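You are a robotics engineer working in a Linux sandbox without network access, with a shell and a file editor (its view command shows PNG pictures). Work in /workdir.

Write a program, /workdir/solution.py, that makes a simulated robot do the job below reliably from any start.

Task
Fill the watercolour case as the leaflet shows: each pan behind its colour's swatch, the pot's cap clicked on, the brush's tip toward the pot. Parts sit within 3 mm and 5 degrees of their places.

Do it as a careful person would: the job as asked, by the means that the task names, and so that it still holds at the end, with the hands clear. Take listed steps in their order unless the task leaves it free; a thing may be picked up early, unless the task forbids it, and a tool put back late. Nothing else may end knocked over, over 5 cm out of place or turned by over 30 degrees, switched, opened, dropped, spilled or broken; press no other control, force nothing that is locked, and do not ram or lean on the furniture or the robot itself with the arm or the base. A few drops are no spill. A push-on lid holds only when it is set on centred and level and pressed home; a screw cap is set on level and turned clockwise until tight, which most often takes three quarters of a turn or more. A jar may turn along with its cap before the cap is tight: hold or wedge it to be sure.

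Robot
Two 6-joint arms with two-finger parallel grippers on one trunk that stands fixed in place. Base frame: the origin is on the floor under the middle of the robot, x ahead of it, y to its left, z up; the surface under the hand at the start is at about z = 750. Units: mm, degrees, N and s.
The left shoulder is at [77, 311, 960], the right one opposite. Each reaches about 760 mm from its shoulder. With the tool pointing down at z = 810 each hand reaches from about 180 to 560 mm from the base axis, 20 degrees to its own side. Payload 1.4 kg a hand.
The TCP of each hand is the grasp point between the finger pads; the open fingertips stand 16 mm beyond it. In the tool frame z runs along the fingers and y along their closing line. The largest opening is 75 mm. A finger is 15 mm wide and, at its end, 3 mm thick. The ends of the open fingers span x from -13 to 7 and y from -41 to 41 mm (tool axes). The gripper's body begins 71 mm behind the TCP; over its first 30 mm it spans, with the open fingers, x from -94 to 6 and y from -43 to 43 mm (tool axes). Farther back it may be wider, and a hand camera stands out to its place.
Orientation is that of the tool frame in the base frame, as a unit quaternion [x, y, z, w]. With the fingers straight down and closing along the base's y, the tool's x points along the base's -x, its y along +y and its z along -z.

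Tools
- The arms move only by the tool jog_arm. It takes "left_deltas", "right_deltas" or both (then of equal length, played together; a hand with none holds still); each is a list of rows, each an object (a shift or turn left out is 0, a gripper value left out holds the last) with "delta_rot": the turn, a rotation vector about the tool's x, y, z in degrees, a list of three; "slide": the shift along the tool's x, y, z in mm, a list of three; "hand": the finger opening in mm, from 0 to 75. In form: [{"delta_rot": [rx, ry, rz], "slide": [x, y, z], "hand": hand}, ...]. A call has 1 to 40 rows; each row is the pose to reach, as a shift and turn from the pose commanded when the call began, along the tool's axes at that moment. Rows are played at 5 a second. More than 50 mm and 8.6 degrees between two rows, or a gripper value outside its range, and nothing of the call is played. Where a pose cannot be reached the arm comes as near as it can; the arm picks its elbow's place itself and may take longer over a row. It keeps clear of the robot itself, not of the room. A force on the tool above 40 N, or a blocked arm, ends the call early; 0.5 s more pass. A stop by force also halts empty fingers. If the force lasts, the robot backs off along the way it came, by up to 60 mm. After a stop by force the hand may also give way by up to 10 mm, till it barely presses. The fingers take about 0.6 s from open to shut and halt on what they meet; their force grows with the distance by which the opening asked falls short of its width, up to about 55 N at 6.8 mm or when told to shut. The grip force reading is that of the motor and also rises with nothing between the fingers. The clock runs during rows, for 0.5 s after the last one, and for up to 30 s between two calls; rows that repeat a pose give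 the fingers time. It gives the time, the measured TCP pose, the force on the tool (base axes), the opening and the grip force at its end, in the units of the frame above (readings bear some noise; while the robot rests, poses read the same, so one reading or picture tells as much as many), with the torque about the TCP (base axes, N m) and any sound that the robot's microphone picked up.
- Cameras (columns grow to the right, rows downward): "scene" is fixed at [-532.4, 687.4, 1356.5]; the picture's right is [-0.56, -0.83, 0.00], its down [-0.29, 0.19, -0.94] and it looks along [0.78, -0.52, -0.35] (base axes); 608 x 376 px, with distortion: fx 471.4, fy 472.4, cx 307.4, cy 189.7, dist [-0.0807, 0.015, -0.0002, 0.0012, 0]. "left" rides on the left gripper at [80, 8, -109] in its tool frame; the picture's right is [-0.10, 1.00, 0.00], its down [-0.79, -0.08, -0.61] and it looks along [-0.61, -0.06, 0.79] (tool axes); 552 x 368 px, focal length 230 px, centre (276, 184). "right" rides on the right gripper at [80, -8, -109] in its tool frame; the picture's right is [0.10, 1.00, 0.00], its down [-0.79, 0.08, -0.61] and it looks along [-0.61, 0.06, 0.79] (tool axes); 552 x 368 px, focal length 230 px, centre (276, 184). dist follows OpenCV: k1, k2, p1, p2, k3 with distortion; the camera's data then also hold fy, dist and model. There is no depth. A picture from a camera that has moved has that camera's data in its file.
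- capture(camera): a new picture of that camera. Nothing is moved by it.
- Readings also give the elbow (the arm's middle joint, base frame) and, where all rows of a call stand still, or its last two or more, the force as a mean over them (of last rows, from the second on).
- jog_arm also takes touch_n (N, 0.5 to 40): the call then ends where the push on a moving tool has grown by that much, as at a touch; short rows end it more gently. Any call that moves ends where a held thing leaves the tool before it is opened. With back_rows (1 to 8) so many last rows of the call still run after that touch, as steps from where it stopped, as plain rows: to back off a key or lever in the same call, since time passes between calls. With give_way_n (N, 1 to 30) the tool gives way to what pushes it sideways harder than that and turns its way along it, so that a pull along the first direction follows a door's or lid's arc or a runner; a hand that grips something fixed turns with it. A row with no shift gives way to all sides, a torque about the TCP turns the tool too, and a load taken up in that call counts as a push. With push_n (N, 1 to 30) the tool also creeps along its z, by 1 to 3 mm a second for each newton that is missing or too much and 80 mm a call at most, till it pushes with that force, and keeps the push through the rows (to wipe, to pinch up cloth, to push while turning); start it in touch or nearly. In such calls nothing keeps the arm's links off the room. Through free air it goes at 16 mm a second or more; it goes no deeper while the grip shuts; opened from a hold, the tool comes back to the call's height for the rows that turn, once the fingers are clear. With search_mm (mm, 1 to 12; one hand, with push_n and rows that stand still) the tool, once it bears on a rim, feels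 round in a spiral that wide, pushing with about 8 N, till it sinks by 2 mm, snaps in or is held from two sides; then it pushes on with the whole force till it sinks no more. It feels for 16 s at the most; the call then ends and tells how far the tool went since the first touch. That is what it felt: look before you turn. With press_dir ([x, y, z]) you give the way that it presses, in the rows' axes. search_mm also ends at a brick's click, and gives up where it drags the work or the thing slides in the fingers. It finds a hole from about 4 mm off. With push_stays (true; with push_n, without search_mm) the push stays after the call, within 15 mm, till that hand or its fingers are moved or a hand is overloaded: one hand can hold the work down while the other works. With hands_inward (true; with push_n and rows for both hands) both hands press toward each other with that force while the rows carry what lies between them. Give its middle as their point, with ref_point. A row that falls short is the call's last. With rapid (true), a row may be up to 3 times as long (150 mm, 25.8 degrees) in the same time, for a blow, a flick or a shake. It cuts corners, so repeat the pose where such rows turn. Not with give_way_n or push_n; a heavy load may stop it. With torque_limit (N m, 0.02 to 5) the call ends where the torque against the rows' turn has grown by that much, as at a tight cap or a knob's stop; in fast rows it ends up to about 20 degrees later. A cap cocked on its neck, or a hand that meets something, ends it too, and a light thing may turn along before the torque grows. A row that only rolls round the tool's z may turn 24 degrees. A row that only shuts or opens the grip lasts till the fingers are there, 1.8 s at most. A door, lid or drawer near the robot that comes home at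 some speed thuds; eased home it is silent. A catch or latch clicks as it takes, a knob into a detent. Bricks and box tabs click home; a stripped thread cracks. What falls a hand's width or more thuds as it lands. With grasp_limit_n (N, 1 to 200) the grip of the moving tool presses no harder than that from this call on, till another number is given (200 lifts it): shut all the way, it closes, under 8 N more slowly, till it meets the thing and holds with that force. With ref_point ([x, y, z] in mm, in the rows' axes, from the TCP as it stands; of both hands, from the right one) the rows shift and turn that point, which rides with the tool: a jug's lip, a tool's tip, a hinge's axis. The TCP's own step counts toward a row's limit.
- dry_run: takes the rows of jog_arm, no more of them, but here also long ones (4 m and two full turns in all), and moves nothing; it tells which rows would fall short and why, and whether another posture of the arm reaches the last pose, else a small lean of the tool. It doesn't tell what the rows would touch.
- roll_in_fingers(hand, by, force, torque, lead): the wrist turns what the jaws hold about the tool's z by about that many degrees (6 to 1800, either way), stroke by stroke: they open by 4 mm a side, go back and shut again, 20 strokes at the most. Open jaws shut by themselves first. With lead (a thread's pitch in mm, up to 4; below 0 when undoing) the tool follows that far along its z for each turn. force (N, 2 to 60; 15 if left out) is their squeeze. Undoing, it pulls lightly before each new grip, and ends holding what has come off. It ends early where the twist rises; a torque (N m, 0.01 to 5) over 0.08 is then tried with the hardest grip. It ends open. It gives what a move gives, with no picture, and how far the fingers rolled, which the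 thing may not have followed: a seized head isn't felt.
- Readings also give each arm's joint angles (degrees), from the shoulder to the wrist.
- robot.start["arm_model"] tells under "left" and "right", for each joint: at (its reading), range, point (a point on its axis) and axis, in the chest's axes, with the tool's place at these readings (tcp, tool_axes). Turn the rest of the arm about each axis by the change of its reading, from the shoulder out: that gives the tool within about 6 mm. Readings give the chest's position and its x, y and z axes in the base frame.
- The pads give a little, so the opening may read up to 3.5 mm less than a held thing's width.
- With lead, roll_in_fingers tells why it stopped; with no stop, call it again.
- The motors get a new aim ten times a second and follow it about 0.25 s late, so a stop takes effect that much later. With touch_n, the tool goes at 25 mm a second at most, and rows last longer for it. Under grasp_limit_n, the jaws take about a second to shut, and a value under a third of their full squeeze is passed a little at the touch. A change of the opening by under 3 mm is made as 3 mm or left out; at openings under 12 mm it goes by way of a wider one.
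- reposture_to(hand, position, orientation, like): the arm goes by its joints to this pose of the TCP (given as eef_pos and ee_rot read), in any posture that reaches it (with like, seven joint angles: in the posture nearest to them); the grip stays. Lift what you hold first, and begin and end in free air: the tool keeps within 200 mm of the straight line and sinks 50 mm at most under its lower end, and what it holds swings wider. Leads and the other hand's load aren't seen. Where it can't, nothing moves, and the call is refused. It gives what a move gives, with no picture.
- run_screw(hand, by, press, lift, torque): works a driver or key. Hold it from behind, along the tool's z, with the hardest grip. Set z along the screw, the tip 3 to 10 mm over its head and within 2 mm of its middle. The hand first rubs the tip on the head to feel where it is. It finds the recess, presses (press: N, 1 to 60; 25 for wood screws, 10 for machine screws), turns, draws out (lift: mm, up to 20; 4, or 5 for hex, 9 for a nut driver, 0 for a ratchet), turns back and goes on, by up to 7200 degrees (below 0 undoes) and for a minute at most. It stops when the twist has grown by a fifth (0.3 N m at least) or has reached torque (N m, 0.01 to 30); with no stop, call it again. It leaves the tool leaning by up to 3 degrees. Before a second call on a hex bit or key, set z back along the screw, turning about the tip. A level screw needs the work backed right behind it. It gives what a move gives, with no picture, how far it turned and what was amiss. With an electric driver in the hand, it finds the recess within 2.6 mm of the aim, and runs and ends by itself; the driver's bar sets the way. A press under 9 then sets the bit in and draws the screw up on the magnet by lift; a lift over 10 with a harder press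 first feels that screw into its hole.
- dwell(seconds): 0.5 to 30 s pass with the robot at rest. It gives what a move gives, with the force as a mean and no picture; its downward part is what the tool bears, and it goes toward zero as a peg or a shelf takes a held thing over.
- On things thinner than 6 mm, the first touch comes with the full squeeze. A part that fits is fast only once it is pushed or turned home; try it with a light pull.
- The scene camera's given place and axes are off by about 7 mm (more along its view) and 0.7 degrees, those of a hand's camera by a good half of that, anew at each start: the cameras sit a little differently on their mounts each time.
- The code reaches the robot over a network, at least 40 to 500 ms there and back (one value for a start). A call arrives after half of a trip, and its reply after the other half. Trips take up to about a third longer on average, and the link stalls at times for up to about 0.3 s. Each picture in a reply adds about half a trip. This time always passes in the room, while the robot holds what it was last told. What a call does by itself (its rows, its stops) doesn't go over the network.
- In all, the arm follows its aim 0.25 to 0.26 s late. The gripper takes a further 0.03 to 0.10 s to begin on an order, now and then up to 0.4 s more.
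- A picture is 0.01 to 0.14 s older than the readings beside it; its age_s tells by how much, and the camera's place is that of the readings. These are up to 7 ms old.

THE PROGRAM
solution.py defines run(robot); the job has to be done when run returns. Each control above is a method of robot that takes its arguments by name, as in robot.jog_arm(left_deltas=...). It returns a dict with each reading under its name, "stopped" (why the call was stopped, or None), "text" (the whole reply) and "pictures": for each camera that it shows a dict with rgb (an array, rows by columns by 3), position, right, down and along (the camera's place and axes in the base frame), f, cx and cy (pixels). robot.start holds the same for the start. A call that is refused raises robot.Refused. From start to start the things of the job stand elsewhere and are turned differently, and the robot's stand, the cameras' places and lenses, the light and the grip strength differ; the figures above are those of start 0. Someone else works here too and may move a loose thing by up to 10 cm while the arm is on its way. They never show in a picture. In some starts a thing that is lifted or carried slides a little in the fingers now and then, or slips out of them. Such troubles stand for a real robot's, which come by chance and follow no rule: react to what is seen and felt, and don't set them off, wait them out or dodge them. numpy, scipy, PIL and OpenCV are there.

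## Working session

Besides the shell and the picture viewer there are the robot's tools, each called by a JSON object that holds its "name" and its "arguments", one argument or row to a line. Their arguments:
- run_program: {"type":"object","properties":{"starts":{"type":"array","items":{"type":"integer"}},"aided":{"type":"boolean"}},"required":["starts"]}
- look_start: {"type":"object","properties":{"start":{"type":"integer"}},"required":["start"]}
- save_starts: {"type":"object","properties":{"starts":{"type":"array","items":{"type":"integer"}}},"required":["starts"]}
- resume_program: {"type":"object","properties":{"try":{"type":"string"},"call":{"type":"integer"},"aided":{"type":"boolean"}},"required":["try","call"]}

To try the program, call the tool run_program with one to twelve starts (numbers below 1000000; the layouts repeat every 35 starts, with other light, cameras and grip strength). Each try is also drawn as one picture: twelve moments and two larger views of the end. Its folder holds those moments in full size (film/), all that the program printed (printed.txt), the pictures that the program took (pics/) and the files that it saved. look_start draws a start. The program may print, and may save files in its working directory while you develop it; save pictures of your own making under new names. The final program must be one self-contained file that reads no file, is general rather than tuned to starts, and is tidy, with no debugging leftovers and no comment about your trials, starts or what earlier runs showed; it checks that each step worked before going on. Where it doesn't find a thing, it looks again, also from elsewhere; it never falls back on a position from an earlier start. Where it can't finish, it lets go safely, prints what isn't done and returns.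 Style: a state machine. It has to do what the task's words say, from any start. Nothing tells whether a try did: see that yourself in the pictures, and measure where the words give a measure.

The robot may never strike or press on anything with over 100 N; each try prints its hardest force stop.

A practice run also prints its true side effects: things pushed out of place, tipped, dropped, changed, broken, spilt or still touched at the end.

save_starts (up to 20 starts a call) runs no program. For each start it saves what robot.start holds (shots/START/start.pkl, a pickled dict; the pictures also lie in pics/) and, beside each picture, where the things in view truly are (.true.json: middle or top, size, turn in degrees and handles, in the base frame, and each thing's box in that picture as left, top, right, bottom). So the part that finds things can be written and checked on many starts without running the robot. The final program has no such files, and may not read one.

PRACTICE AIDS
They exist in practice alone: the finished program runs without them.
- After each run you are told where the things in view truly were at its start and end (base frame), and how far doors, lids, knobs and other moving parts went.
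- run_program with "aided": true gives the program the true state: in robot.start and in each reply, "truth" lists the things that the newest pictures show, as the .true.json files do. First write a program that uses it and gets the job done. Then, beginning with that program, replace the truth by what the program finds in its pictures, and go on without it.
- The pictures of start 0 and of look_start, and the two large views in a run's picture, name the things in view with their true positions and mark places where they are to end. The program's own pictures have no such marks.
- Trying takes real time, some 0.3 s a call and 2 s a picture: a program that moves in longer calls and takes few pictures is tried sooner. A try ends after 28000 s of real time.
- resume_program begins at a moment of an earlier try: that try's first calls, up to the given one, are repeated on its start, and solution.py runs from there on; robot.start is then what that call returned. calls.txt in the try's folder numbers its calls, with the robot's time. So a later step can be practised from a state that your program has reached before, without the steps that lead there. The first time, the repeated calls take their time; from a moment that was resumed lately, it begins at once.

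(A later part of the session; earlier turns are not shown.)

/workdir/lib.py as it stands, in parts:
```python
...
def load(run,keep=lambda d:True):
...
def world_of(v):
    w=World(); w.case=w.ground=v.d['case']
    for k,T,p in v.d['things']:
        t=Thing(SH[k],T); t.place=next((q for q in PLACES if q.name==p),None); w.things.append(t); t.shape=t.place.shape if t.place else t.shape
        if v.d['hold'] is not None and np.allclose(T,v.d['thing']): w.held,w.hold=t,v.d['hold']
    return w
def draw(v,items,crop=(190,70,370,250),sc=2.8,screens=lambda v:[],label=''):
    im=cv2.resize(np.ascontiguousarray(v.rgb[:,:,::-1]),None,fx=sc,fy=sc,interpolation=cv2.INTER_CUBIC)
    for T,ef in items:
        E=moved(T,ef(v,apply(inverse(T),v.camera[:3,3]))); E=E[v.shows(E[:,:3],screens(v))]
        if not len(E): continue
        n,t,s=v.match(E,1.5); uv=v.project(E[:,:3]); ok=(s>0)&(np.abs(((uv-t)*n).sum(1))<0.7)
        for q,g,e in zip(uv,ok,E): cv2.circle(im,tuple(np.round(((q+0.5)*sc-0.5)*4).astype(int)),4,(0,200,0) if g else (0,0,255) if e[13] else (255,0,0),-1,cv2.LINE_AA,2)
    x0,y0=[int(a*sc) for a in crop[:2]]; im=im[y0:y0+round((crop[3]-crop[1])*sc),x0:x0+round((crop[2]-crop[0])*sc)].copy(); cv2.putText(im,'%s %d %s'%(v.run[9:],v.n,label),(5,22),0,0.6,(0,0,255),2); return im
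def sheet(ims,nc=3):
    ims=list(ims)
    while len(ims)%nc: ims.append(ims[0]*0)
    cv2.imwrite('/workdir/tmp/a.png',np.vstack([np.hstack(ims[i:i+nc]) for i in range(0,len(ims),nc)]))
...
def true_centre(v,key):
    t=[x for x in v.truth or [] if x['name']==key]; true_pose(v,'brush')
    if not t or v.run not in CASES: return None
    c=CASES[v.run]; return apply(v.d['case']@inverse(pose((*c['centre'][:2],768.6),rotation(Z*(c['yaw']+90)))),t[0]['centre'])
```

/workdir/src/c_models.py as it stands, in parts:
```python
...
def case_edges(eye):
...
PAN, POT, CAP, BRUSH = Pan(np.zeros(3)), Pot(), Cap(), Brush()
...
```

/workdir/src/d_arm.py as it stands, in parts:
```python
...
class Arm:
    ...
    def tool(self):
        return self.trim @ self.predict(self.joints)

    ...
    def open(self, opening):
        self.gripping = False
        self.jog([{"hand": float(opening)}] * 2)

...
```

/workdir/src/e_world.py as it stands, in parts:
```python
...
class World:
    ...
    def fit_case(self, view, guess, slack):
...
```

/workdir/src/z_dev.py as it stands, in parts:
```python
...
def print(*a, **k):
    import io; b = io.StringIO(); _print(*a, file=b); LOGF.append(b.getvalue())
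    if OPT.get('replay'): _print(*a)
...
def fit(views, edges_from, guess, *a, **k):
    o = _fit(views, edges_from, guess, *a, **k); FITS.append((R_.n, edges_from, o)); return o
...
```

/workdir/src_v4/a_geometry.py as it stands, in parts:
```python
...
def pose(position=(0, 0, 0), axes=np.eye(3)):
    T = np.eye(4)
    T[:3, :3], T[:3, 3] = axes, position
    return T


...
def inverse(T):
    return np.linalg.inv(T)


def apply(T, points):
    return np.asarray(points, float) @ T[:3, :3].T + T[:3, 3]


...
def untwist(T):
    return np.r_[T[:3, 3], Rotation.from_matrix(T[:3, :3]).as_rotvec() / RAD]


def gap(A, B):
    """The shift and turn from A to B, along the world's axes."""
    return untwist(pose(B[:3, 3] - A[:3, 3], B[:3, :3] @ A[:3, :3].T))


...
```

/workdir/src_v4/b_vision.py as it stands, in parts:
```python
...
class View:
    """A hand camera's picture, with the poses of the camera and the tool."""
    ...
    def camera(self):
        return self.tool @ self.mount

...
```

```bash
cd /workdir && cat src/e_world.py; cat s.sh v.sh lib.py
```

```text
# ---------------------------------------------------------------- what is known of the scene

Place = namedtuple("Place", "name shape seat")
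PLACES = [Place(name + " pan", PANS[name], pose(SWATCHES[name] + POCKET_FROM_SWATCH)) for name in PAINTS] + [
    Place("water pot", POT, pose(RING)),
    Place("pot cap", CAP, pose(RING + Z * 36)),
    Place("brush", BRUSH, pose(BRUSH_SEAT, rotation(Z * -90)))]
PAN_PLACES, (POT_PLACE, CAP_PLACE, BRUSH_PLACE) = PLACES[:-3], PLACES[-3:]

# How far a part may be from a guess of its pose, if it lies ...
LYING = (10, 10, 0.6, 0.3, 0.3, 10)       # on a known level
ABOUT_LYING = (10, 10, 2, 1, 1, 10)       # the same, seen from a pose that is less well known
SEATED = (2, 2, 0.3, 0.3, 0.3, 3)         # in its place
UPRIGHT = (10, 10, 10, 0.5, 0.5, 10)      # on any level
ASKEW = (5, 5, 5, 12, 12, 10)             # anyhow
TUMBLED = (10, 10, 0.6, 0.3, 0.3, 10)     # on its side or its top, at a known height (along the world's axes)
IN_HAND = (1, 0.5, 1.2, 1, 1.2, 1)        # between the fingers (y along their closing line, z up)
SLIPPED = (1, 0.7, 6, 1.5, 10, 1.5)       # the same, after a slip
TABLE_GLOW = np.array([1, 0.85, 0.65])    # the tint of the light on an upright face


class Thing:
    def __init__(self, shape, T):
        self.shape, self.pose = shape, T
        self.place = None                 # where it is seated
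        self.sightings, self.colours = 0, []

    def is_like(self, shape):
        return type(self.shape) is type(shape)

    @property
    def tumbled(self):
        return self.shape is not BRUSH and tilt(self.pose) > TUMBLED_TILT


def paint_colour(view, T):
    """A pan's paint as a share of its white rim's brightness; None if no even paint shows."""
    grid = apply(T, list(itertools.product(np.linspace(-14, 14, 9), np.linspace(-8, 8, 5), [PAN.face])))
    grid = grid[view.shows(grid, view.hand(), 0)]
    if len(grid) < 10:
        return None
    paint = view.sample(view.project(grid)[None])[0]
    across = [(x, side * y, PAN.face)
              for x in np.linspace(-16, 16, 9) for side in (1, -1) for y in np.linspace(11.5, 14, 6)]
    rim = view.sample(view.project(apply(T, across)).reshape(-1, 6, 2)).max(axis=1)
    white = np.percentile(rim.mean(axis=1), 70)
    middle = np.median(paint, axis=0)
    even = np.percentile(np.abs(paint - middle).max(axis=1), 90) < 0.15 * white
    return middle / white if even else None


def colour_costs(colours):
    """How badly a pan's colour samples go with each paint. Glare adds white to a sample."""
    paints, costs = np.array(list(PAINTS.values())) / 225, []
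    for colour in colours:
        glare = np.linspace(0, 0.8, 17)[:, None, None]
        misses = colour - (paints + glare * (1 - paints))
        brightness = misses.mean(axis=2)
        hue = np.square(misses - brightness[..., None]).sum(axis=2)
        costs.append(np.log1p((hue / 0.06 ** 2 + (brightness / 0.12) ** 2 + 4 * glare[..., 0]).min(axis=0) / 2))
    return np.mean(costs, axis=0)


def painted(view, shape, T):
    """The shape, for a pan in the paint that shows at that pose; None if there is no such paint."""
    if not isinstance(shape, Pan):
        return shape
    colour = paint_colour(view, T)
    return None if colour is None else PAN_PLACES[colour_costs([colour]).argmin()].shape


def tumbled_colour(views, shape, T):
    """The paint of a pan at a pose; None if the pictures do not bear out which way it faces.
    Paint that does not face up is taken to be the shape's, until the pan is turned over."""
    rise, view = max(((unit(apply(inverse(T), view.camera[:3, 3]) - PAN.middle)[2], view) for view in views),
                     key=lambda option: abs(option[0]))
    colour, paint = paint_colour(view, T if rise > 0 else T @ PAN.overturned), 1 - shape.off_paint / WHITE
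    if colour is None or abs(rise) < 0.2:
        return None
    white = colour.min() > 0.75
    if abs(90 - tilt(T)) < 90 - TUMBLED_TILT:
        lights = np.array([level * TABLE_GLOW ** share for level in np.linspace(0.5, 1.1, 7) for share in (0, 0.5, 1)])
        white = np.linalg.norm(lights - colour, axis=1).min() < np.linalg.norm(lights * paint - colour, axis=1).min()
    if white == (rise > 0):
        return None
    return colour if tilt(T) < TUMBLED_TILT else paint


class World:
    def __init__(self):
        self.case = self.ground = None
        self.things = []
        self.stands = []
        self.held, self.hold = None, None     # the part in the fingers, and its pose in the tool's frame

    def height(self, level):
        return self.case[2, 3] + level

    def over_case(self, T, margin=0):
        x, y, _ = apply(inverse(self.case), T[:3, 3])
        return abs(x) < CASE_X + margin and abs(y) < CASE_Y + margin

    def seated(self, place):
        return next((thing for thing in self.things if thing.place is place), None)

    def parts(self, skip=None):
        return [(thing.pose, thing.shape.solid) for thing in self.things if thing not in (skip, self.held)]

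    def obstacles(self, skip=None):
        return ([(self.ground, solid) for solid in GROUND] + self.stands + self.parts(skip)
                + [(self.case, solid) for solid in [CASE_FLOOR] + CASE_FRAME + CASE_FITTINGS])

    def screens(self, thing):
        """What may hide a part in the case from a camera."""
        return lambda view: view.hand() + self.parts(thing) + [(self.case, solid) for solid in CASE_FITTINGS]

    def spare_poses(self, thing, place):
        """Free spots for a part on the table before the mat, where both arms reach."""
        front = min(MAT_FRONT, apply(inverse(self.ground) @ self.case, CASE_FLOOR.corners)[:, 0].min() - 30)
        level = TABLE + thing.shape.lies_at[0]
        poses = [self.ground @ pose((front - back, y - self.ground[1, 3], level), place.seat[:3, :3])
                 for back in (35, 75) for y in (0, 70, -70, 140, -140)]
        return [T for T in poses if all(solid.clearance(apply(inverse(P) @ T, thing.shape.solid.skin)).min() > 22
                                        for P, solid in self.parts(thing))]

    def clearance(self, tool, opening, skip):
        points = apply(tool, hand_points(opening))
        points = points[points[:, 2] < self.height(70)]
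        return min(solid.clearance(apply(inverse(T), points)).min(initial=50) for T, solid in self.obstacles(skip))

    def headroom(self, tool):
        """By how much the hand and its load have to rise to pass over all things."""
        if self.case is None:
            return 0
        points, rise = apply(tool, hand_points(45)), 0
        if self.held:
            points = np.vstack([points, apply(tool @ self.hold, self.held.shape.solid.skin)])
        for T, solid in self.obstacles():
            local, top = apply(inverse(T), points)[:, :2], apply(T, solid.corners)[:, 2].max()
            low, high = solid.corners[:, :2].min(axis=0) - 10, solid.corners[:, :2].max(axis=0) + 10
            rise = (top + 6 - points[((local > low) & (local < high)).all(axis=1), 2]).max(initial=rise)
        return rise

    # ---- the case

    def fit_case(self, view, guess, slack):
        shift = guess @ inverse(guess if self.case is None else self.case)
        pans = [place for place in PAN_PLACES if self.seated(place)]
        screens = [(guess, solid) for solid in CASE_FRAME + CASE_FITTINGS]
        screens += [(shift @ T, solid) for T, solid in self.parts()]
        if self.held:
            screens.append((view.tool @ self.hold, self.held.shape.solid))

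        def edges(view, eye):
            return np.vstack([case_edges(eye)] + [moved(seat, pan.top_edges(apply(inverse(seat), eye), 3, 0.5))
                                                  for _, pan, seat in pans])

        return fit([view], edges, guess, slack, 12, (5, 4, 3, 2, 1.5), view.tool, lambda view: view.hand() + screens)

    def track_case(self, view):
        """Fits the case near where it is expected."""
        results = []
        for depth, roll in ((0, 0), (3, 0), (-3, 0), (0, 1), (0, -1)):
            nudge = view.camera @ twist((0, 0, depth, 0, 0, roll)) @ inverse(view.camera)
            results.append(self.fit_case(view, nudge @ self.case, (2.5, 2.5, 2.5, 0.6, 0.6, 0.6)))
            if not 0 < results[-1].quality < 0.8:
                break
        return max(results, key=lambda result: result.quality)

    def seek_case(self, view):
        """Fits the case wherever its colours show, be they swatches or seated pans."""
        guess = guess_case(view)
        if guess is None or tilt(guess) > 15:
            return None
        results = [self.fit_case(view, guess @ pose(shift), (30, 30, 30, 5, 5, 5))
                   for shift in (np.zeros(3), -POCKET_FROM_SWATCH - PAN.height * Z)]
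        return max(results, key=lambda result: result.quality)

    def anchor(self, arm, view):
        """Corrects the view's and the arm's pose by the case; tells whether enough of it shows."""
        def sound(result):
            return result and result.quality > (0.78 if beside and result.support < 0.3 else 0.66)

        beside = self.case is None or not self.over_case(view.tool, 15)
        result = self.track_case(view) if arm.practised else None
        if not sound(result):
            result = self.seek_case(view)
            if not sound(result) or result.support < 0.2:
                return False
            if self.case is None:
                self.case = self.ground = levelled(result.pose)
            elif arm.practised and self.has_moved_to(result.pose):
                if result.quality < 0.78 or result.support < 0.3:
                    return False
                self.shift_case(levelled(result.pose, self.height(0)))
        elif result.support < (0.04 if self.held else 0.1):
            return False
        view.tool = self.case @ inverse(result.pose) @ view.tool
        arm.sighted(view.tool, result.support > 0.3 and (not arm.practised or distance(view.tool, arm.tool) < 20))
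        return True

    def has_moved_to(self, case):
        """The case can only slide: if it seems to have risen or sunk, the arm's readings are at fault."""
        x, y, z, _, _, yaw = np.abs(gap(self.case, case))
        return (max(x, y) > 8 or yaw > 2.5) and z < 12

    def shift_case(self, case):
        for thing in self.things:
            if thing.place:
                thing.pose = case @ inverse(self.case) @ thing.pose
        self.case = case

    # ---- the parts

    def nearest_level(self, shape, T):
        """The height at which a loose part would lie, on the mat or the table."""
        heights = [self.height(level + lift) for level in (MAT, TABLE) for lift in shape.lies_at]
        return min(heights, key=lambda height: abs(height - T[2, 3]))

    def settle(self, view, shape, guess, search=0):
        """Fits a loose part: on the mat or the table if its size agrees with that, else anyhow."""
        def screens(view):
            return view.hand() + [(self.case, solid) for solid in CASE_FITTINGS if self.over_case(guess)]

        free = locate([view], shape, guess, UPRIGHT, search, screens=screens)
        if free.quality < 0.3:
            return free
        askew = locate([view], shape, free.pose, ASKEW, screens=screens)
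        if self.over_case(free.pose, 5):
            return askew
        height, face = self.nearest_level(shape, free.pose), view.project(apply(free.pose, Z * shape.face))
        start = levelled(pose(view.on_plane(face[None], height + shape.face)[0], free.pose[:3, :3]), height)
        level = locate([view], shape, start, LYING if view.anchored else ABOUT_LYING, reaches=(3, 2, 1.5))
        if free.quality > level.quality + 0.3 and distance(free.pose, level.pose) < 4:
            level = free
        return likelier(shape, level, askew, 0.1)

    def candidates(self, view, kind, levels, anywhere):
        """Fits of a kind of part to the patches in a picture, each with the part's shape."""
        seeds = [(painted(view, kind, seed), seed) for level in levels
                 for outline in outlines(view, kind, self.height(level + kind.face))
                 if distance(outline, view.camera) < 380 and (anywhere or not self.over_case(outline))
                 for seed in kind.seeds(outline)]
        return [(shape, self.settle(view, shape, seed)) for shape, seed in seeds if shape]

    def notice(self, view):
        """Takes in the parts that a picture shows standing upright beside the case."""
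        for kind in (PAN, POT, CAP, BRUSH):
            level, taken = MAT + kind.lies_at[-1], []
            for shape, result in sorted(self.candidates(view, kind, [level], False), key=lambda c: -c[1].support):
                T = result.pose
                if (result.quality > shape.least_quality and result.support > 0.6 and tilt(T) < 3
                        and T[2, 3] < self.height(level + 4) and all(distance(T, other) > 18 for other in taken)):
                    taken.append(T)
                    self.record(view, shape, levelled(T, self.nearest_level(shape, T)))

    def record(self, view, shape, T):
        colours = [paint_colour(view, T)] if isinstance(shape, Pan) else []
        if colours and colours[0] is None:
            return
        thing = next((t for t in self.things if t.is_like(shape) and distance(t.pose, T) < 18), None)
        if thing is None:
            thing = Thing(shape, T)
            self.things.append(thing)
        if not thing.place:
            thing.pose = alike(shape, T, thing.pose)
            thing.sightings += 1
            thing.colours += colours
        if shape is BRUSH and T[2, 3] > self.height(MAT + 12) and not self.stands:
            self.stands = [(T, solid) for solid in BRUSH.stands]

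    def has_room(self, shape, T, overlap):
        """Whether a part might lie at that pose."""
        points = apply(T, np.vstack([shape.solid.skin, shape.solid.corners.mean(axis=0)]))
        fits_in = isinstance(shape, Pan) or tilt(T) < TUMBLED_TILT
        return points[:, 2].min() < self.height(45 if shape is CAP else 30) and all(
            solid.clearance(apply(inverse(P), points)).min() > -overlap
            for P, solid in self.obstacles() if not (fits_in and solid in CASE_FRAME + CASE_FITTINGS))

    def resting_spots(self, views):
        """A grid of spots that the pictures show, on the levels where something might rest."""
        for x, y in itertools.product(range(-245, 200, 48), range(-432, 433, 48)):
            in_case = self.over_case(self.ground @ pose((x, y, 0)), 15)
            for level in [MAT if x > MAT_FRONT else TABLE] + [0, 9, PAN.height] * int(in_case):
                spot = self.ground @ pose((x, y, level))
                if all(distance(spot, view.camera) < 330 and view.shows(spot[None, :3, 3], view.hand())
                       for view in views):
                    yield spot

    def discover(self, views, shape):
        """Takes in parts of a shape however and wherever they lie, if two pictures agree on them."""
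        def plausible(T, overlap):
            return all(shape.looks_right(view, T) for view in views) and self.has_room(shape, T, overlap)

        is_pan = isinstance(shape, Pan)
        if is_pan:
            seeds = list(tumbled_poses(*views))
        else:
            seeds = [result.pose for view in views for _, result in self.candidates(view, shape, (0, 20), True)]
        for spot in self.resting_spots(views) if isinstance(shape, Round) else ():
            rests = shape.rests((70, 90, 110) if self.over_case(spot, 25) else (90,))
            seeds += scan(views, shape.contour, [spot @ T for T in rests], 24)[:12]
        results = [fit(views, shape.tumbled_edges, T, ASKEW, reaches=(6, 4, 3, 2, 2), screens=self.screens(None))
                   for T in seeds if plausible(T, 7)]
        for result in sorted(results, key=lambda result: -result.score):
            if result.quality > 0.65 and result.support > 1.2 and plausible(result.pose, 3):
                thing = Thing(shape, result.pose)
                if not is_pan:
                    return self.things.append(thing)
                thing.colours = [tumbled_colour(views, shape, result.pose)]
                if thing.colours[0] is not None:
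                    self.things.append(thing)

    def thing_for(self, place):
        """The loose part that belongs in a place, if it is known."""
        loose = [thing for thing in self.things if thing.is_like(place.shape) and not thing.place]
        if not isinstance(place.shape, Pan) or not loose:
            return max(loose, key=lambda thing: thing.sightings, default=None)
        empty = [k for k, other in enumerate(PAN_PLACES) if not self.seated(other)]
        costs = np.transpose([colour_costs(thing.colours)[empty] for thing in loose])
        _, choices = linear_sum_assignment(np.c_[costs, np.full((len(empty),) * 2, 2.0)])
        choice = choices[[PAN_PLACES[k].name for k in empty].index(place.name)]
        return loose[choice] if choice < len(loose) else None
#!/bin/sh
# s.sh RUN : anomalies only
for d in runs/$1*; do echo "#### $d"; grep -n "^ ! \|^[a-z_]*: \|SITS NOT\|FAILED\|SEARCH\|^no way\|Traceback\|Error" $d/log.txt | grep -v "heard: snap'\]" | cut -c1-190 | sed 's/; the commanded pose is now the measured one//'; done
#!/bin/sh
# v.sh RUN : the log without the routine lines
grep "^ ! \|^[a-z_]*: \|SITS NOT\|FAILED\|^== [PSR][LEI][ATCE]\|^no way\|Traceback\|Error\|reloc.* t[0-9][0-9]\|sits" runs/$1*/log.txt | grep -v "^== PICK" | cut -c1-${W:-170} | sed 's/; the commanded pose is now the measured one//'
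# exec this: current src + load(run) -> {n: View with .d}, draw(), sheet()
import os,sys,pickle,time,glob
exec(''.join(open('/workdir/src/'+f).read() for f in sorted(os.listdir('/workdir/src')) if f.endswith('.py') and f[0]!='z'))
np.set_printoptions(precision=2,suppress=True,linewidth=220)
SH=dict(Pan=PAN,Pot=POT,Cap=CAP,Brush=BRUSH,**PANS)
def load(run,keep=lambda d:True):
    start,LOG=pickle.load(open(f'/workdir/runs/{run}/rec.pkl','rb')); out={}
    casts={}
    for d in pickle.load(open(f'/workdir/runs/{run}/views.pkl','rb')):
        cam=LOG[d['n']-1][1]['camera']; first=d['anchored'] and cam not in casts
        if not keep(d) and not first: continue
        p=dict(LOG[d['n']-1][2]['pic']); p['rgb']=cv2.imdecode(p['rgb'],1)
        if first:
            v=View(p,np.ones(3),d['tool'],d['mount'],d['opening']); casts[cam]=colour_cast(v,d['case']); v.run=run; v.d=d; v.truth=LOG[d['n']-1][2]['truth']; true_pose(v,'brush')
        if not keep(d): continue
        v=View(p,casts.get(cam,np.ones(3)),d['tool'],d['mount'],d['opening']); v.rgb=p['rgb']; v.cam=cam; v.d=d; v.run=run; v.n=d['n']; v.truth=LOG[d['n']-1][2]['truth']; v.anchored=d['anchored']; out[d['n']]=v
    return out
def world_of(v):
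    w=World(); w.case=w.ground=v.d['case']
    for k,T,p in v.d['things']:
        t=Thing(SH[k],T); t.place=next((q for q in PLACES if q.name==p),None); w.things.append(t); t.shape=t.place.shape if t.place else t.shape
        if v.d['hold'] is not None and np.allclose(T,v.d['thing']): w.held,w.hold=t,v.d['hold']
    return w
def draw(v,items,crop=(190,70,370,250),sc=2.8,screens=lambda v:[],label=''):
    im=cv2.resize(np.ascontiguousarray(v.rgb[:,:,::-1]),None,fx=sc,fy=sc,interpolation=cv2.INTER_CUBIC)
    for T,ef in items:
        E=moved(T,ef(v,apply(inverse(T),v.camera[:3,3]))); E=E[v.shows(E[:,:3],screens(v))]
        if not len(E): continue
        n,t,s=v.match(E,1.5); uv=v.project(E[:,:3]); ok=(s>0)&(np.abs(((uv-t)*n).sum(1))<0.7)
        for q,g,e in zip(uv,ok,E): cv2.circle(im,tuple(np.round(((q+0.5)*sc-0.5)*4).astype(int)),4,(0,200,0) if g else (0,0,255) if e[13] else (255,0,0),-1,cv2.LINE_AA,2)
    x0,y0=[int(a*sc) for a in crop[:2]]; im=im[y0:y0+round((crop[3]-crop[1])*sc),x0:x0+round((crop[2]-crop[0])*sc)].copy(); cv2.putText(im,'%s %d %s'%(v.run[9:],v.n,label),(5,22),0,0.6,(0,0,255),2); return im
def sheet(ims,nc=3):
    ims=list(ims)
    while len(ims)%nc: ims.append(ims[0]*0)
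    cv2.imwrite('/workdir/tmp/a.png',np.vstack([np.hstack(ims[i:i+nc]) for i in range(0,len(ims),nc)]))
def true_pose(v,name):
    """True pose in the world frame of the view (None if not listed or tilted)."""
    key={'brush':'mop brush'}.get(name,name.replace(' pan',' paint pan'))
    t=[x for x in v.truth or [] if x['name']==key]; c=[x for x in v.truth or [] if 'case' in x['name']]
    if c: CASES[v.run]=c[0]
    if not t or t[0]['tilt']>2 or v.run not in CASES: return None
    c,t=CASES[v.run],t[0]; C=pose((*c['centre'][:2],768.6),rotation(Z*(c['yaw']+90)))
    h=0 if name=='brush' else t['size'][2]/2
    return v.d['case']@inverse(C)@pose(np.array(t['centre'])-Z*h,rotation(Z*(t['yaw']+90)))
CASES={}
def job_of(v):
    class R: start=pickle.load(open(f'/workdir/runs/{v.run}/rec.pkl','rb'))[0]
    j=Job(R); j.world=world_of(v); return j
def true_centre(v,key):
    t=[x for x in v.truth or [] if x['name']==key]; true_pose(v,'brush')
    if not t or v.run not in CASES: return None
    c=CASES[v.run]; return apply(v.d['case']@inverse(pose((*c['centre'][:2],768.6),rotation(Z*(c['yaw']+90)))),t[0]['centre'])
```

```bash
cd /workdir && ls runs | tail -30; for d in runs/0{24,25,29,30}*; do echo "## $d"; awk '/== PLAN brush/{f=1} f' $d/log.txt | grep -v "^== REVIEW\|^== FINISH\|calls\|filled" | grep "PLAN\|put:\|SITS\|sits\|pick:" | cut -c1-150; done
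```

```text
023_start106
023_start112
023_start78
023_start79
024_start106
024_start112
024_start130
024_start138
024_start141
024_start144
025_start141
026_start112
027_start112
028_start112
029_start141
029_start145
029_start148
029_start149
029_start151
029_start153
029_start155
029_start157
030_start151
030_start158
030_start162
030_start165
030_start167
030_start171
030_start173
030_start177
## runs/024_start106
== PLAN brush left cost 1.5 pitch 4 open 24  -19.0 24.0 48.0 cpu 4.3
   #534 A0.7 q0.92 s0.52 sits brush [-2.3 0.9 0.0 0.0 0.0 -0.1] q0.41/0.25 seated 0.48 askew 0.48 err[0.9 0.8 0.0] TILT90
## runs/024_start112
== PLAN brush left cost 1.4 pitch 4 open 24  -19.0 24.0 48.0 cpu 4.5
   #476 A1.9 q0.94 s0.53 sits brush [-0.5 1.0 0.0 0.0 0.0 0.0] q0.51/0.30 seated 0.55 askew 0.48 err[1.0 0.0 0.0] TILT90
## runs/024_start130
== PLAN brush left cost 1.5 pitch 4 open 24  -19.0 32.0 48.0 cpu 5.6
   #563 A1.5 q0.88 s0.46 sits brush [-0.6 0.3 0.0 0.0 0.0 -0.7] q0.38/0.16 seated 0.35 askew 0.34 err[0.3 0.1 0.0] TILT90
## runs/024_start138
== PLAN brush right cost 3.8 pitch 30 open 24  2.0 40.0 7.999999999999998 cpu 9.8
   #471 A1.2 q0.94 s0.54 SITS NOT brush [-3.1 -0.5 3.6 0.0 1.7 -0.6] q0.91/0.61 seated 0.61 askew 0.48 err[-0.5 -0.4 1.6] TILT93
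   #473 A1.3 q0.89 s0.32 SITS NOT brush [-3.4 -0.2 2.8 0.0 2.7 -0.3] q0.93/0.66 seated 0.66 askew 0.24 err[-0.2 -0.1 0.8] TILT93
== PLAN brush right cost 0.5 pitch 4 open 24  -19.0 7.999999999999998 7.999999999999998 cpu 0.5
   #498 A1.7 q0.94 s0.55 sits brush [-1.8 0.6 0.0 0.0 0.0 -0.1] q0.84/0.54 seated 0.60 askew 0.54 err[0.6 0.3 0.0] TILT90
## runs/024_start141
== PLAN brush left cost 1.4 pitch 4 open 24  -19.0 24.0 48.0 cpu 4.6
   #707 A0.9 q0.89 s0.47 sits brush [0.5 0.2 0.0 0.0 0.0 -0.3] q0.81/0.53 seated 0.54 askew 0.53 err[0.2 1.0 0.0] TILT90
## runs/024_start144
== PLAN brush left cost 0.9 pitch 4 open 24  -19.0 16.0 24.0 cpu 2.6
   #468 A2.1 q0.84 s0.30 sits brush [-0.2 0.8 0.1 0.0 -0.1 -0.3] q0.89/0.46 seated 0.49 askew 0.46 err[0.8 -0.3 0.1] TILT90
## runs/025_start141
## runs/029_start141
== PLAN brush left cost 1.5 pitch 4 open 24  -19.0 24.0 48.0 cpu 3.0
   #515 A1.1 q0.91 s0.49 sits brush [-1.0 0.5 0.0 0.0 0.0 -0.1] q0.31/0.20 seated 0.46 askew 0.42 err[0.5 0.5 0.0] TILT90
## runs/029_start145
== PLAN brush left cost 1.1 pitch 4 open 24  -19.0 16.0 40.0 cpu 2.3
   #476 A1.2 q0.93 s0.51 sits brush [-2.2 0.9 0.0 0.0 0.0 0.1] q0.63/0.33 seated 0.51 askew 0.44 err[0.9 0.7 0.0] TILT90
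## runs/029_start148
== PLAN brush left cost 1.0 pitch 4 open 24  -19.0 16.0 32.0 cpu 1.6
   #482 A1.7 q0.94 s0.51 sits brush [-1.5 0.9 0.0 0.0 0.0 -0.1] q0.41/0.26 seated 0.55 askew 0.52 err[0.9 1.0 0.0] TILT90
## runs/029_start149
== PLAN brush left cost 1.2 pitch 4 open 24  -19.0 16.0 40.0 cpu 2.9
   #492 A1.0 q0.93 s0.55 sits brush [-1.4 0.3 0.0 0.0 0.0 -0.7] q0.58/0.28 seated 0.43 askew 0.39 err[0.3 0.9 0.0] TILT90
## runs/029_start151
## runs/029_start153
== PLAN brush left cost 1.0 pitch 4 open 24  -19.0 16.0 32.0 cpu 1.4
   #452 A1.1 q0.96 s0.49 sits brush [-1.0 0.8 0.0 0.0 0.0 0.0] q0.37/0.23 seated 0.63 askew 0.54 err[0.8 0.5 0.0] TILT90
## runs/029_start155
== PLAN brush left cost 2.2 pitch 14 open 24  -35.0 16.0 40.0 cpu 5.7
   #478 A1.2 q0.92 s0.48 sits brush [-0.8 0.9 0.0 0.0 0.0 -0.2] q0.44/0.26 seated 0.59 askew 0.27 err[0.9 0.3 0.0] TILT90
## runs/029_start157
== PLAN brush left cost 1.5 pitch 4 open 24  -19.0 32.0 48.0 cpu 6.1
   #483 A0.8 q0.90 s0.53 sits brush [-0.7 0.7 0.0 0.0 0.0 -0.4] q0.72/0.46 seated 0.57 askew 0.48 err[0.7 1.2 0.0] TILT90
## runs/030_start151
== PLAN brush left cost 1.3 pitch 4 open 24  -19.0 16.0 48.0 cpu 5.3
   #470 A1.9 q0.92 s0.54 sits brush [-2.4 0.9 0.0 0.0 0.0 -0.1] q0.89/0.59 seated 0.53 askew 0.56 err[0.9 0.9 0.0] TILT90
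## runs/030_start158
== PLAN brush left cost 2.9 pitch 30 open 24  -26.0 16.0 40.0 cpu 8.8
   #448 A1.3 q0.93 s0.52 sits brush [-2.6 0.7 0.0 0.0 0.0 -0.2] q0.88/0.53 seated 0.55 askew 0.54 err[0.7 0.1 0.0] TILT90
## runs/030_start162
== PLAN brush left cost 2.6 pitch 24 open 24  -24.0 32.0 40.0 cpu 7.9
   #558 A0.9 q0.93 s0.53 sits brush [-0.9 0.7 0.0 0.0 0.0 -0.2] q0.81/0.43 seated 0.38 askew 0.39 err[0.7 0.4 0.0] TILT90
## runs/030_start165
== PLAN brush left cost 1.5 pitch 4 open 24  -19.0 32.0 48.0 cpu 5.3
   #534 A1.2 q0.95 s0.53 sits brush [-0.4 0.6 0.0 0.0 0.0 -0.2] q0.87/0.59 seated 0.52 askew 0.35 err[0.6 0.9 0.0] TILT90
## runs/030_start167
== PLAN brush left cost 3.9 pitch 30 open 24  -40.0 32.0 40.0 cpu 4.7
put: the part does not show between the fingers
   #580 A1.9 q0.94 s0.54 SITS NOT brush [-3.5 2.2 0.1 0.0 0.1 -2.0] q0.83/0.51 seated 0.54 askew 0.49 err[2.2 0.0 -1.9] TILT93
   #582 A1.4 q0.90 s0.37 SITS NOT brush [-3.8 -0.2 2.3 0.0 2.8 0.1] q0.83/0.54 seated 0.52 askew 0.24 err[-0.2 0.3 0.3] TILT93
== PLAN brush right cost 1.0 pitch 4 open 24  -19.0 24.0 24.0 cpu 2.1
   #610 A2.2 q0.95 s0.53 sits brush [-1.7 1.0 0.0 0.0 0.0 0.0] q0.88/0.54 seated 0.50 askew 0.49 err[1.0 0.2 0.0] TILT90
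## runs/030_start171
== PLAN brush left cost 0.9 pitch 4 open 24  -19.0 16.0 24.0 cpu 2.6
   #558 A2.2 q0.83 s0.30 sits brush [0.8 0.6 0.1 0.0 -0.1 -0.4] q0.92/0.57 seated 0.58 askew 0.53 err[0.6 -0.3 0.1] TILT90
## runs/030_start173
== PLAN brush right cost 3.7 pitch 30 open 24  -12.0 40.0 7.999999999999998 cpu 9.7
   #416 A1.3 q0.91 s0.49 SITS NOT brush [1.1 -0.3 3.7 0.0 -2.2 -0.2] q0.96/0.56 seated 0.54 askew 0.54 err[-0.3 0.4 1.7] TILT88
   #418 A1.0 q0.93 s0.29 SITS NOT brush [1.1 0.3 2.2 0.0 -2.7 -1.1] q0.90/0.53 seated 0.21 askew 0.52 err[0.3 0.4 0.2] TILT88
== PLAN brush right cost 0.6 pitch 4 open 24  -19.0 16.0 7.999999999999998 cpu 0.5
   #441 A0.4 q0.92 s0.51 SITS NOT brush [-0.2 -1.1 2.6 0.0 -1.0 -0.8] q0.91/0.56 seated 0.56 askew 0.44 err[-1.1 0.7 2.6] TILT90
   #443 A1.0 q0.92 s0.28 sits brush [-0.4 0.4 0.1 0.0 -0.1 -0.4] q0.85/0.47 seated 0.51 askew 0.25 err[0.4 0.9 0.1] TILT90
## runs/030_start177
== PLAN brush left cost 6.7 pitch 4 open 18 SPARE t0>0 w10 -70.0 16.0 0.0 cpu 65.4
pick: the part has gone
== PLAN brush left cost 3.4 pitch 30 open 24  -40.0 16.0 40.0 cpu 10.2
put: the part does not show between the fingers
   #485 A1.3 q0.95 s0.54 sits brush [-0.8 0.7 0.0 0.0 0.0 -0.2] q0.78/0.46 seated 0.51 askew 0.44 err[0.7 0.3 0.0] TILT90
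```

```bash
cd /workdir && d=$(ls -d runs/030*167*); awk '/== PLAN brush/{f=1} f' $d/log.txt | cut -c1-170 | head -70
```

```text
== PLAN brush left cost 3.9 pitch 30 open 24  -40.0 32.0 40.0 cpu 4.7
== PICK brush #511 t 917.1
   #515 A3.2 q0.79 s0.11 reloc [100.0 257.9 9.5 -90.2] t0 q0.96/0.63 fz9.9 miss [-1.6 0.4 48.0] err[0.0 0.9 0.1] TILT90
   #517 none q0.84 s0.02 reloc [100.1 257.0 9.5 -90.3] t0 q0.96/0.64 fz10.0 miss [1.0 -2.6 15.2] err[0.1 0.0 0.1] TILT90
   #519 none q0.25 s0.00 reloc [100.2 255.3 10.0 -90.5] t1 q0.76/0.51 fz10.5 miss [-0.9 1.7 1.8] err[0.2 -1.7 0.6] TILT90
   #521 none q0.75 s0.00 reloc [99.8 257.4 9.9 -90.3] t1 q0.73/0.53 fz9.4 miss [0.3 -0.8 -0.8] err[-0.2 0.4 0.5] TILT90
   #523 none q0.00 s0.00 hold [-1.1 0.8 0.3] q0.83/0.59 w 8.6 err[0.9 -2.8 -0.7] TILT90
== PUT brush #524 t 949.9
   #526 A3.4 q0.87 s0.37 hold [-1.1 0.8 0.3] q0.92/0.61 at [-2.5 0.8 20.7 0.0 0.4 0.1] err[1.5 -4.8 -0.3] TILT91
   #528 A0.2 q0.86 s0.31 hold [0.2 0.0 0.0] q0.90/0.63 at [0.6 1.1 13.4 0.1 0.0 0.2] err[0.5 -3.4 -0.6] TILT91
   #530 A1.3 q0.86 s0.30 hold [-1.1 0.8 0.3] q0.88/0.57 at [1.0 -0.2 11.3 0.0 0.1 0.0] err[1.0 -4.7 -0.7] TILT91
   #532 A0.3 q0.87 s0.30 hold [-1.1 0.8 0.3] q0.90/0.57 at [1.1 -0.2 11.4 0.0 0.0 0.1] err[1.2 -4.7 -0.6] TILT91
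   #534 A1.4 q0.86 s0.30 hold [-1.1 0.8 0.3] q0.92/0.60 at [-0.8 1.2 9.1 0.3 0.4 0.0] err[1.2 -4.4 -0.9] TILT91
   #536 A0.6 q0.88 s0.33 hold [0.2 0.1 0.0] q0.92/0.65 at [0.2 1.5 14.9 0.2 0.0 0.3] err[1.1 -3.0 -0.1] TILT91
   #538 A1.2 q0.87 s0.26 hold [-1.3 1.0 -0.1] q0.83/0.52 at [3.1 -1.6 4.7 0.0 -0.4 0.4] err[2.2 -5.0 -0.3] TILT91
   #540 A0.9 q0.85 s0.25 hold [-1.4 1.1 -0.3] q0.77/0.49 at [3.3 -1.6 4.0 0.4 -1.2 0.3] err[1.4 -4.0 -1.0] TILT92
   #542 A2.2 q0.84 s0.29 hold [-1.3 1.2 -0.4] q0.78/0.53 at [-3.9 -0.8 6.7 0.4 0.6 -0.5] err[1.2 -4.4 -1.3] TILT91
   #544 A1.3 q0.86 s0.32 hold [-1.3 1.2 -0.4] q0.88/0.56 at [-3.7 0.8 11.2 0.5 1.4 -0.5] err[1.3 -4.9 -0.8] TILT91
   #546 A1.4 q0.87 s0.31 hold [-1.3 1.2 -0.4] q0.75/0.53 at [-2.6 0.6 10.5 0.2 0.8 -0.5] err[1.4 -5.1 -0.5] TILT91
   #548 A1.0 q0.87 s0.32 hold [-1.3 1.2 -0.5] q0.90/0.59 at [-0.3 -1.0 15.0 -0.1 0.5 -0.3] err[0.8 -4.5 -1.0] TILT91
   #550 A0.4 q0.88 s0.32 hold [0.1 0.5 -0.8] q0.81/0.56 at [-1.3 1.2 13.8 0.3 0.7 -0.2] err[0.6 -3.4 -0.2] TILT91
   #552 A1.0 q0.86 s0.25 hold [-1.5 1.5 -0.9] q0.77/0.52 at [3.0 -2.0 4.7 0.0 -0.4 0.0] err[1.1 -4.4 -0.3] TILT91
put: the part does not show between the fingers
== RECOVER brush #554 t 1000.2
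   #557 A1.5 q0.96 s0.68
== PUT brush #557 t 1009.5
   #559 A2.0 q0.88 s0.36 hold [0.0 0.8 -1.3] q0.95/0.65 at [-1.9 3.1 20.1 0.6 0.0 0.8] err[1.0 -3.5 0.1] TILT92
   #561 A0.8 q0.88 s0.31 hold [-1.4 1.5 -1.0] q0.85/0.54 at [-0.2 -2.2 11.6 -0.1 0.2 -0.2] err[0.9 -4.7 -0.4] TILT91
   #563 A0.7 q0.88 s0.29 hold [-1.4 1.5 -1.0] q0.80/0.55 at [-0.7 0.4 8.3 0.2 0.5 -0.1] err[1.3 -5.1 -0.7] TILT91
   #565 A0.0 q0.88 s0.32 hold [0.0 0.8 -1.3] q0.84/0.59 at [0.5 0.8 14.2 0.2 0.3 0.1] err[0.4 -3.6 0.2] TILT91
   #567 A0.4 q0.87 s0.31 hold [-1.4 1.6 -1.0] q0.92/0.59 at [1.1 -0.6 14.2 -0.1 0.2 -0.1] err[1.1 -5.1 -0.8] TILT91
   #569 A0.4 q0.89 s0.32 hold [-1.4 1.5 -1.0] q0.85/0.58 at [0.0 0.2 13.5 -0.1 0.3 -0.1] err[0.9 -5.3 -0.5] TILT91
   #571 A1.5 q0.86 s0.26 hold [-1.5 1.5 -1.0] q0.73/0.49 at [1.5 -0.5 5.0 -0.2 -0.5 -0.2] err[1.5 -5.0 -1.0] TILT91
== CHECK brush #575 t 1043.1
   #580 A1.9 q0.94 s0.54 SITS NOT brush [-3.5 2.2 0.1 0.0 0.1 -2.0] q0.83/0.51 seated 0.54 askew 0.49 err[2.2 0.0 -1.9] TILT93
   #582 A1.4 q0.90 s0.37 SITS NOT brush [-3.8 -0.2 2.3 0.0 2.8 0.1] q0.83/0.54 seated 0.52 askew 0.24 err[-0.2 0.3 0.3] TILT93
== PLAN brush right cost 1.0 pitch 4 open 24  -19.0 24.0 24.0 cpu 2.1
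== PICK brush #582 t 1064.0
   #584 A2.1 q0.91 s0.47 reloc [70.4 -5.5 18.4 -90.0] t2 q1.00/0.67 fz19.7 miss [-1.7 -1.6 50.8] err[0.4 -0.5 -1.0] TILT93
   #586 A0.5 q0.88 s0.39 reloc [70.1 -5.4 19.1 -89.8] t2 q1.00/0.61 fz18.5 miss [0.4 0.4 14.7] err[0.1 -0.4 -0.3] TILT93
   #588 A0.4 q0.87 s0.35 reloc [69.7 -5.3 19.7 -89.5] t3 q0.89/0.57 fz19.1 miss [-0.7 -1.9 -0.1] err[-0.3 -0.3 0.3] TILT93
   #590 A0.2 q0.86 s0.34 reloc [70.7 -5.6 17.8 -90.3] t1 q0.92/0.53 fz19.7 miss [0.4 -0.4 2.0] err[0.7 -0.6 -1.6] TILT93
   #592 A2.5 q0.85 s0.33 reloc [69.8 -5.3 19.6 -89.6] t3 q0.83/0.56 fz17.9 miss [2.5 1.3 -4.5] err[-0.2 -0.3 0.2] TILT93
   #594 A0.5 q0.85 s0.34 hold [3.0 -3.3 -1.1] q0.89/0.55 w 8.8 err[0.8 -0.2 -1.1] TILT93
== PUT brush #595 t 1089.8
   #597 A1.8 q0.91 s0.38 hold [3.0 -3.3 -1.1] q0.96/0.66 at [0.0 0.1 24.4 0.7 -0.2 -0.1] err[0.0 -0.4 -0.6] TILT92
   #599 A0.2 q0.89 s0.35 hold [3.0 -3.3 -1.1] q0.89/0.57 at [1.2 1.0 13.5 0.0 0.0 -0.1] err[0.2 -0.4 -0.5] TILT91
   #601 A0.9 q0.88 s0.36 hold [3.0 -3.2 -1.0] q0.90/0.62 at [-0.2 0.7 11.0 -0.1 0.3 -0.2] err[0.8 -0.8 0.0] TILT91
   #603 A1.1 q0.86 s0.33 hold [2.9 -3.3 -1.1] q0.80/0.57 at [-0.7 0.4 2.2 -0.1 0.0 0.3] err[0.3 -1.1 -0.8] TILT91
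== CHECK brush #607 t 1111.1
   #610 A2.2 q0.95 s0.53 sits brush [-1.7 1.0 0.0 0.0 0.0 0.0] q0.88/0.54 seated 0.50 askew 0.49 err[1.0 0.2 0.0] TILT90
== REVIEW brush #610 t 1119.0
   #612 A1.8 q0.96 s0.76
   #616 A2.2 q0.91 s0.66
== FINISH brush #616 t 1137.5
The case is filled.
calls 618 pics 248 cpu 150 troubles 0
```

```bash
cd /workdir && cat > tmp/t20.py <<'EOF'
exec(open('/workdir/lib.py').read())
V=load('030_start167',lambda d: d['n'] in (526,528,530,532,536,559,565,569))
for n,v in V.items():
    w=world_of(v); T=v.tool@w.hold; tc=true_centre(v,'mop brush')
    cam=apply(inverse(w.case),v.camera[:3,3])
    out=[]
    for dy in (-5,0,5):
        r=w.fit_case(v,pose(Y*dy)@w.case,(10,10,10,2,2,2)); 
        out.append('%s q%.2f'%(gap(w.case,r.pose).round(1)[[0,1,2,3]],r.quality))
    print(n,'cam',cam.round(),'err',(T[:3,3]-tc).round(1),*out)
    # free brush fit
    for s in (0,3,-3):
        r=fit([v],BRUSH.edges,pose(tc-T[:3,3])@T@pose(X*s),(5,5,5,3,3,3),0)
        print('      free',s,(r.pose[:3,3]-tc).round(1),'q%.2f s%.2f'%(r.quality,r.score), 'hold',untwist(inverse(T)@r.pose).round(1))
v=V[532]; w=world_of(v); T=v.tool@w.hold; tc=true_centre(v,'mop brush')
sheet([draw(v,[(T,BRUSH.edges),(w.case,lambda v,e:case_edges(e))],crop=(130,60,420,368),sc=2.6,screens=View.hand),draw(v,[(pose(tc-T[:3,3])@T,BRUSH.edges)],crop=(130,60,420,368),sc=2.6,screens=View.hand)],2)
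EOF
OMP_NUM_THREADS=1 python tmp/t20.py
```

```text
526 cam [ 30. 158.  96.] err [ 1.1 -4.9 -0.4] [-0.7 -4.7 -1.   0.8] q0.64 [-0. -0.  0. -0.] q0.89 [ 0.   0.   0.1 -0. ] q0.87
      free 0 [ 0.6 -2.4  0.7] q0.76 s0.53 hold [-2.5  0.2  1.3 -0.   0.6  0.1]
      free 3 [ 0.8 -3.5  0.2] q0.87 s0.60 hold [-1.4  0.1  0.7 -0.   0.4  0.1]
      free -3 [0.6 0.5 0.9] q0.73 s0.50 hold [-5.4  0.2  1.5 -0.   0.1  0.2]
528 cam [ 33. 157.  87.] err [ 0.9 -4.8 -1.2] [-1.5 -5.  -2.1  1.3] q0.56 [-0.  0.  0.  0.] q0.86 [-0. -0.  0. -0.] q0.86
      free 0 [-0. -2.  0.] q0.87 s0.63 hold [-2.7 -0.   1.6 -0.   0.7 -0.2]
      free 3 [ 0.3 -3.2 -0.6] q0.90 s0.63 hold [-1.6 -0.1  0.9 -0.   0.4 -0.1]
      free -3 [ 0.1  0.9 -0. ] q0.73 s0.51 hold [-5.6 -0.   1.6 -0.   0.1 -0.1]
530 cam [ 33. 157.  86.] err [ 0.4 -3.3 -0.1] [-1.6 -5.2 -2.   1.2] q0.58 [-0. -0.  0. -0.] q0.87 [-0. -0. -0. -0.] q0.86
      free 0 [ 0.  -2.1  0.4] q0.81 s0.57 hold [-1.3 -0.   0.7  0.   0.3 -0.1]
      free 3 [ 0.4 -3.2 -0.1] q0.85 s0.58 hold [-0.2 -0.1  0.1 -0.   0.  -0. ]
      free -3 [0.1 1.1 0.4] q0.70 s0.46 hold [-4.4 -0.   0.7 -0.  -0.3  0. ]
532 cam [ 33. 157.  86.] err [ 0.9 -4.7 -0.6] [-1.6 -5.3 -2.1  1.2] q0.56 [ 0. -0.  0. -0.] q0.87 [ 0. -0. -0. -0.] q0.87
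      free 0 [ 0.2 -2.3  0.4] q0.82 s0.57 hold [-2.4  0.   1.3  0.   0.6 -0.1]
      free 3 [ 0.6 -3.6 -0.2] q0.84 s0.57 hold [-1.1 -0.   0.6  0.   0.3 -0. ]
      free -3 [0.3 0.9 0.4] q0.69 s0.46 hold [-5.5  0.   1.3 -0.  -0.1  0. ]
536 cam [ 32. 158.  89.] err [ 1.3 -4.4 -0.7] [-1.6 -4.7 -2.3  1.5] q0.57 [-0.  0. -0.  0.] q0.88 [-0.   0.1 -0.   0.1] q0.88
      free 0 [ 0.7 -2.   0.4] q0.89 s0.66 hold [-2.4  0.1  1.3 -0.   0.6 -0. ]
      free 3 [ 1.  -3.2 -0.2] q0.92 s0.66 hold [-1.2  0.   0.6 -0.   0.3 -0. ]
      free -3 [0.8 0.9 0.3] q0.79 s0.54 hold [-5.3  0.1  1.2 -0.  -0.   0.1]
559 cam [ 31. 160.  93.] err [ 1.  -5.1 -0.6] [-0.9 -4.5 -1.1  1. ] q0.60 [-0. -0.  0. -0.] q0.88 [ 0. -0.  0. -0.] q0.87
      free 0 [ 0.9 -1.4 -0.1] q0.85 s0.54 hold [-3.7  0.1  0.5  0.2 -0.   0.2]
      free 3 [ 0.8 -3.5  0. ] q0.93 s0.64 hold [-1.6  0.1  0.6  0.2  0.5  0.1]
      free -3 [0.7 0.5 0.3] q0.81 s0.52 hold [-5.5  0.1  1.   0.2 -0.   0.2]
565 cam [ 35. 159.  86.] err [ 0.5 -5.1 -0.5] [-1.6 -4.7 -2.1  1.4] q0.57 [ 0. -0. -0. -0.] q0.88 [ 0.  0. -0.  0.] q0.88
      free 0 [ 0.3 -1.4 -0. ] q0.77 s0.49 hold [-3.7  0.   0.6  0.1 -0.1  0.1]
      free 3 [ 0.3 -3.8  0. ] q0.82 s0.59 hold [-1.3  0.1  0.6  0.1  0.3  0. ]
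      free -3 [0.1 0.9 0.5] q0.69 s0.47 hold [-5.9  0.1  1.1  0.1 -0.1  0.1]
569 cam [ 35. 160.  86.] err [ 0.7 -5.3 -0.6] [-1.6 -4.8 -2.1  1.3] q0.57 [-0. -0. -0. -0.] q0.89 [-0.  0. -0.  0.] q0.89
      free 0 [ 0.5 -1.3 -0.1] q0.81 s0.48 hold [-3.9 -0.1  0.6  0.  -0.2 -0. ]
      free 3 [ 0.3 -3.7  0.1] q0.84 s0.58 hold [-1.6  0.1  0.8  0.   0.4 -0. ]
      free -3 [0.2 1.2 0.4] q0.71 s0.46 hold [-6.5  0.   1.2  0.  -0.2  0. ]
```

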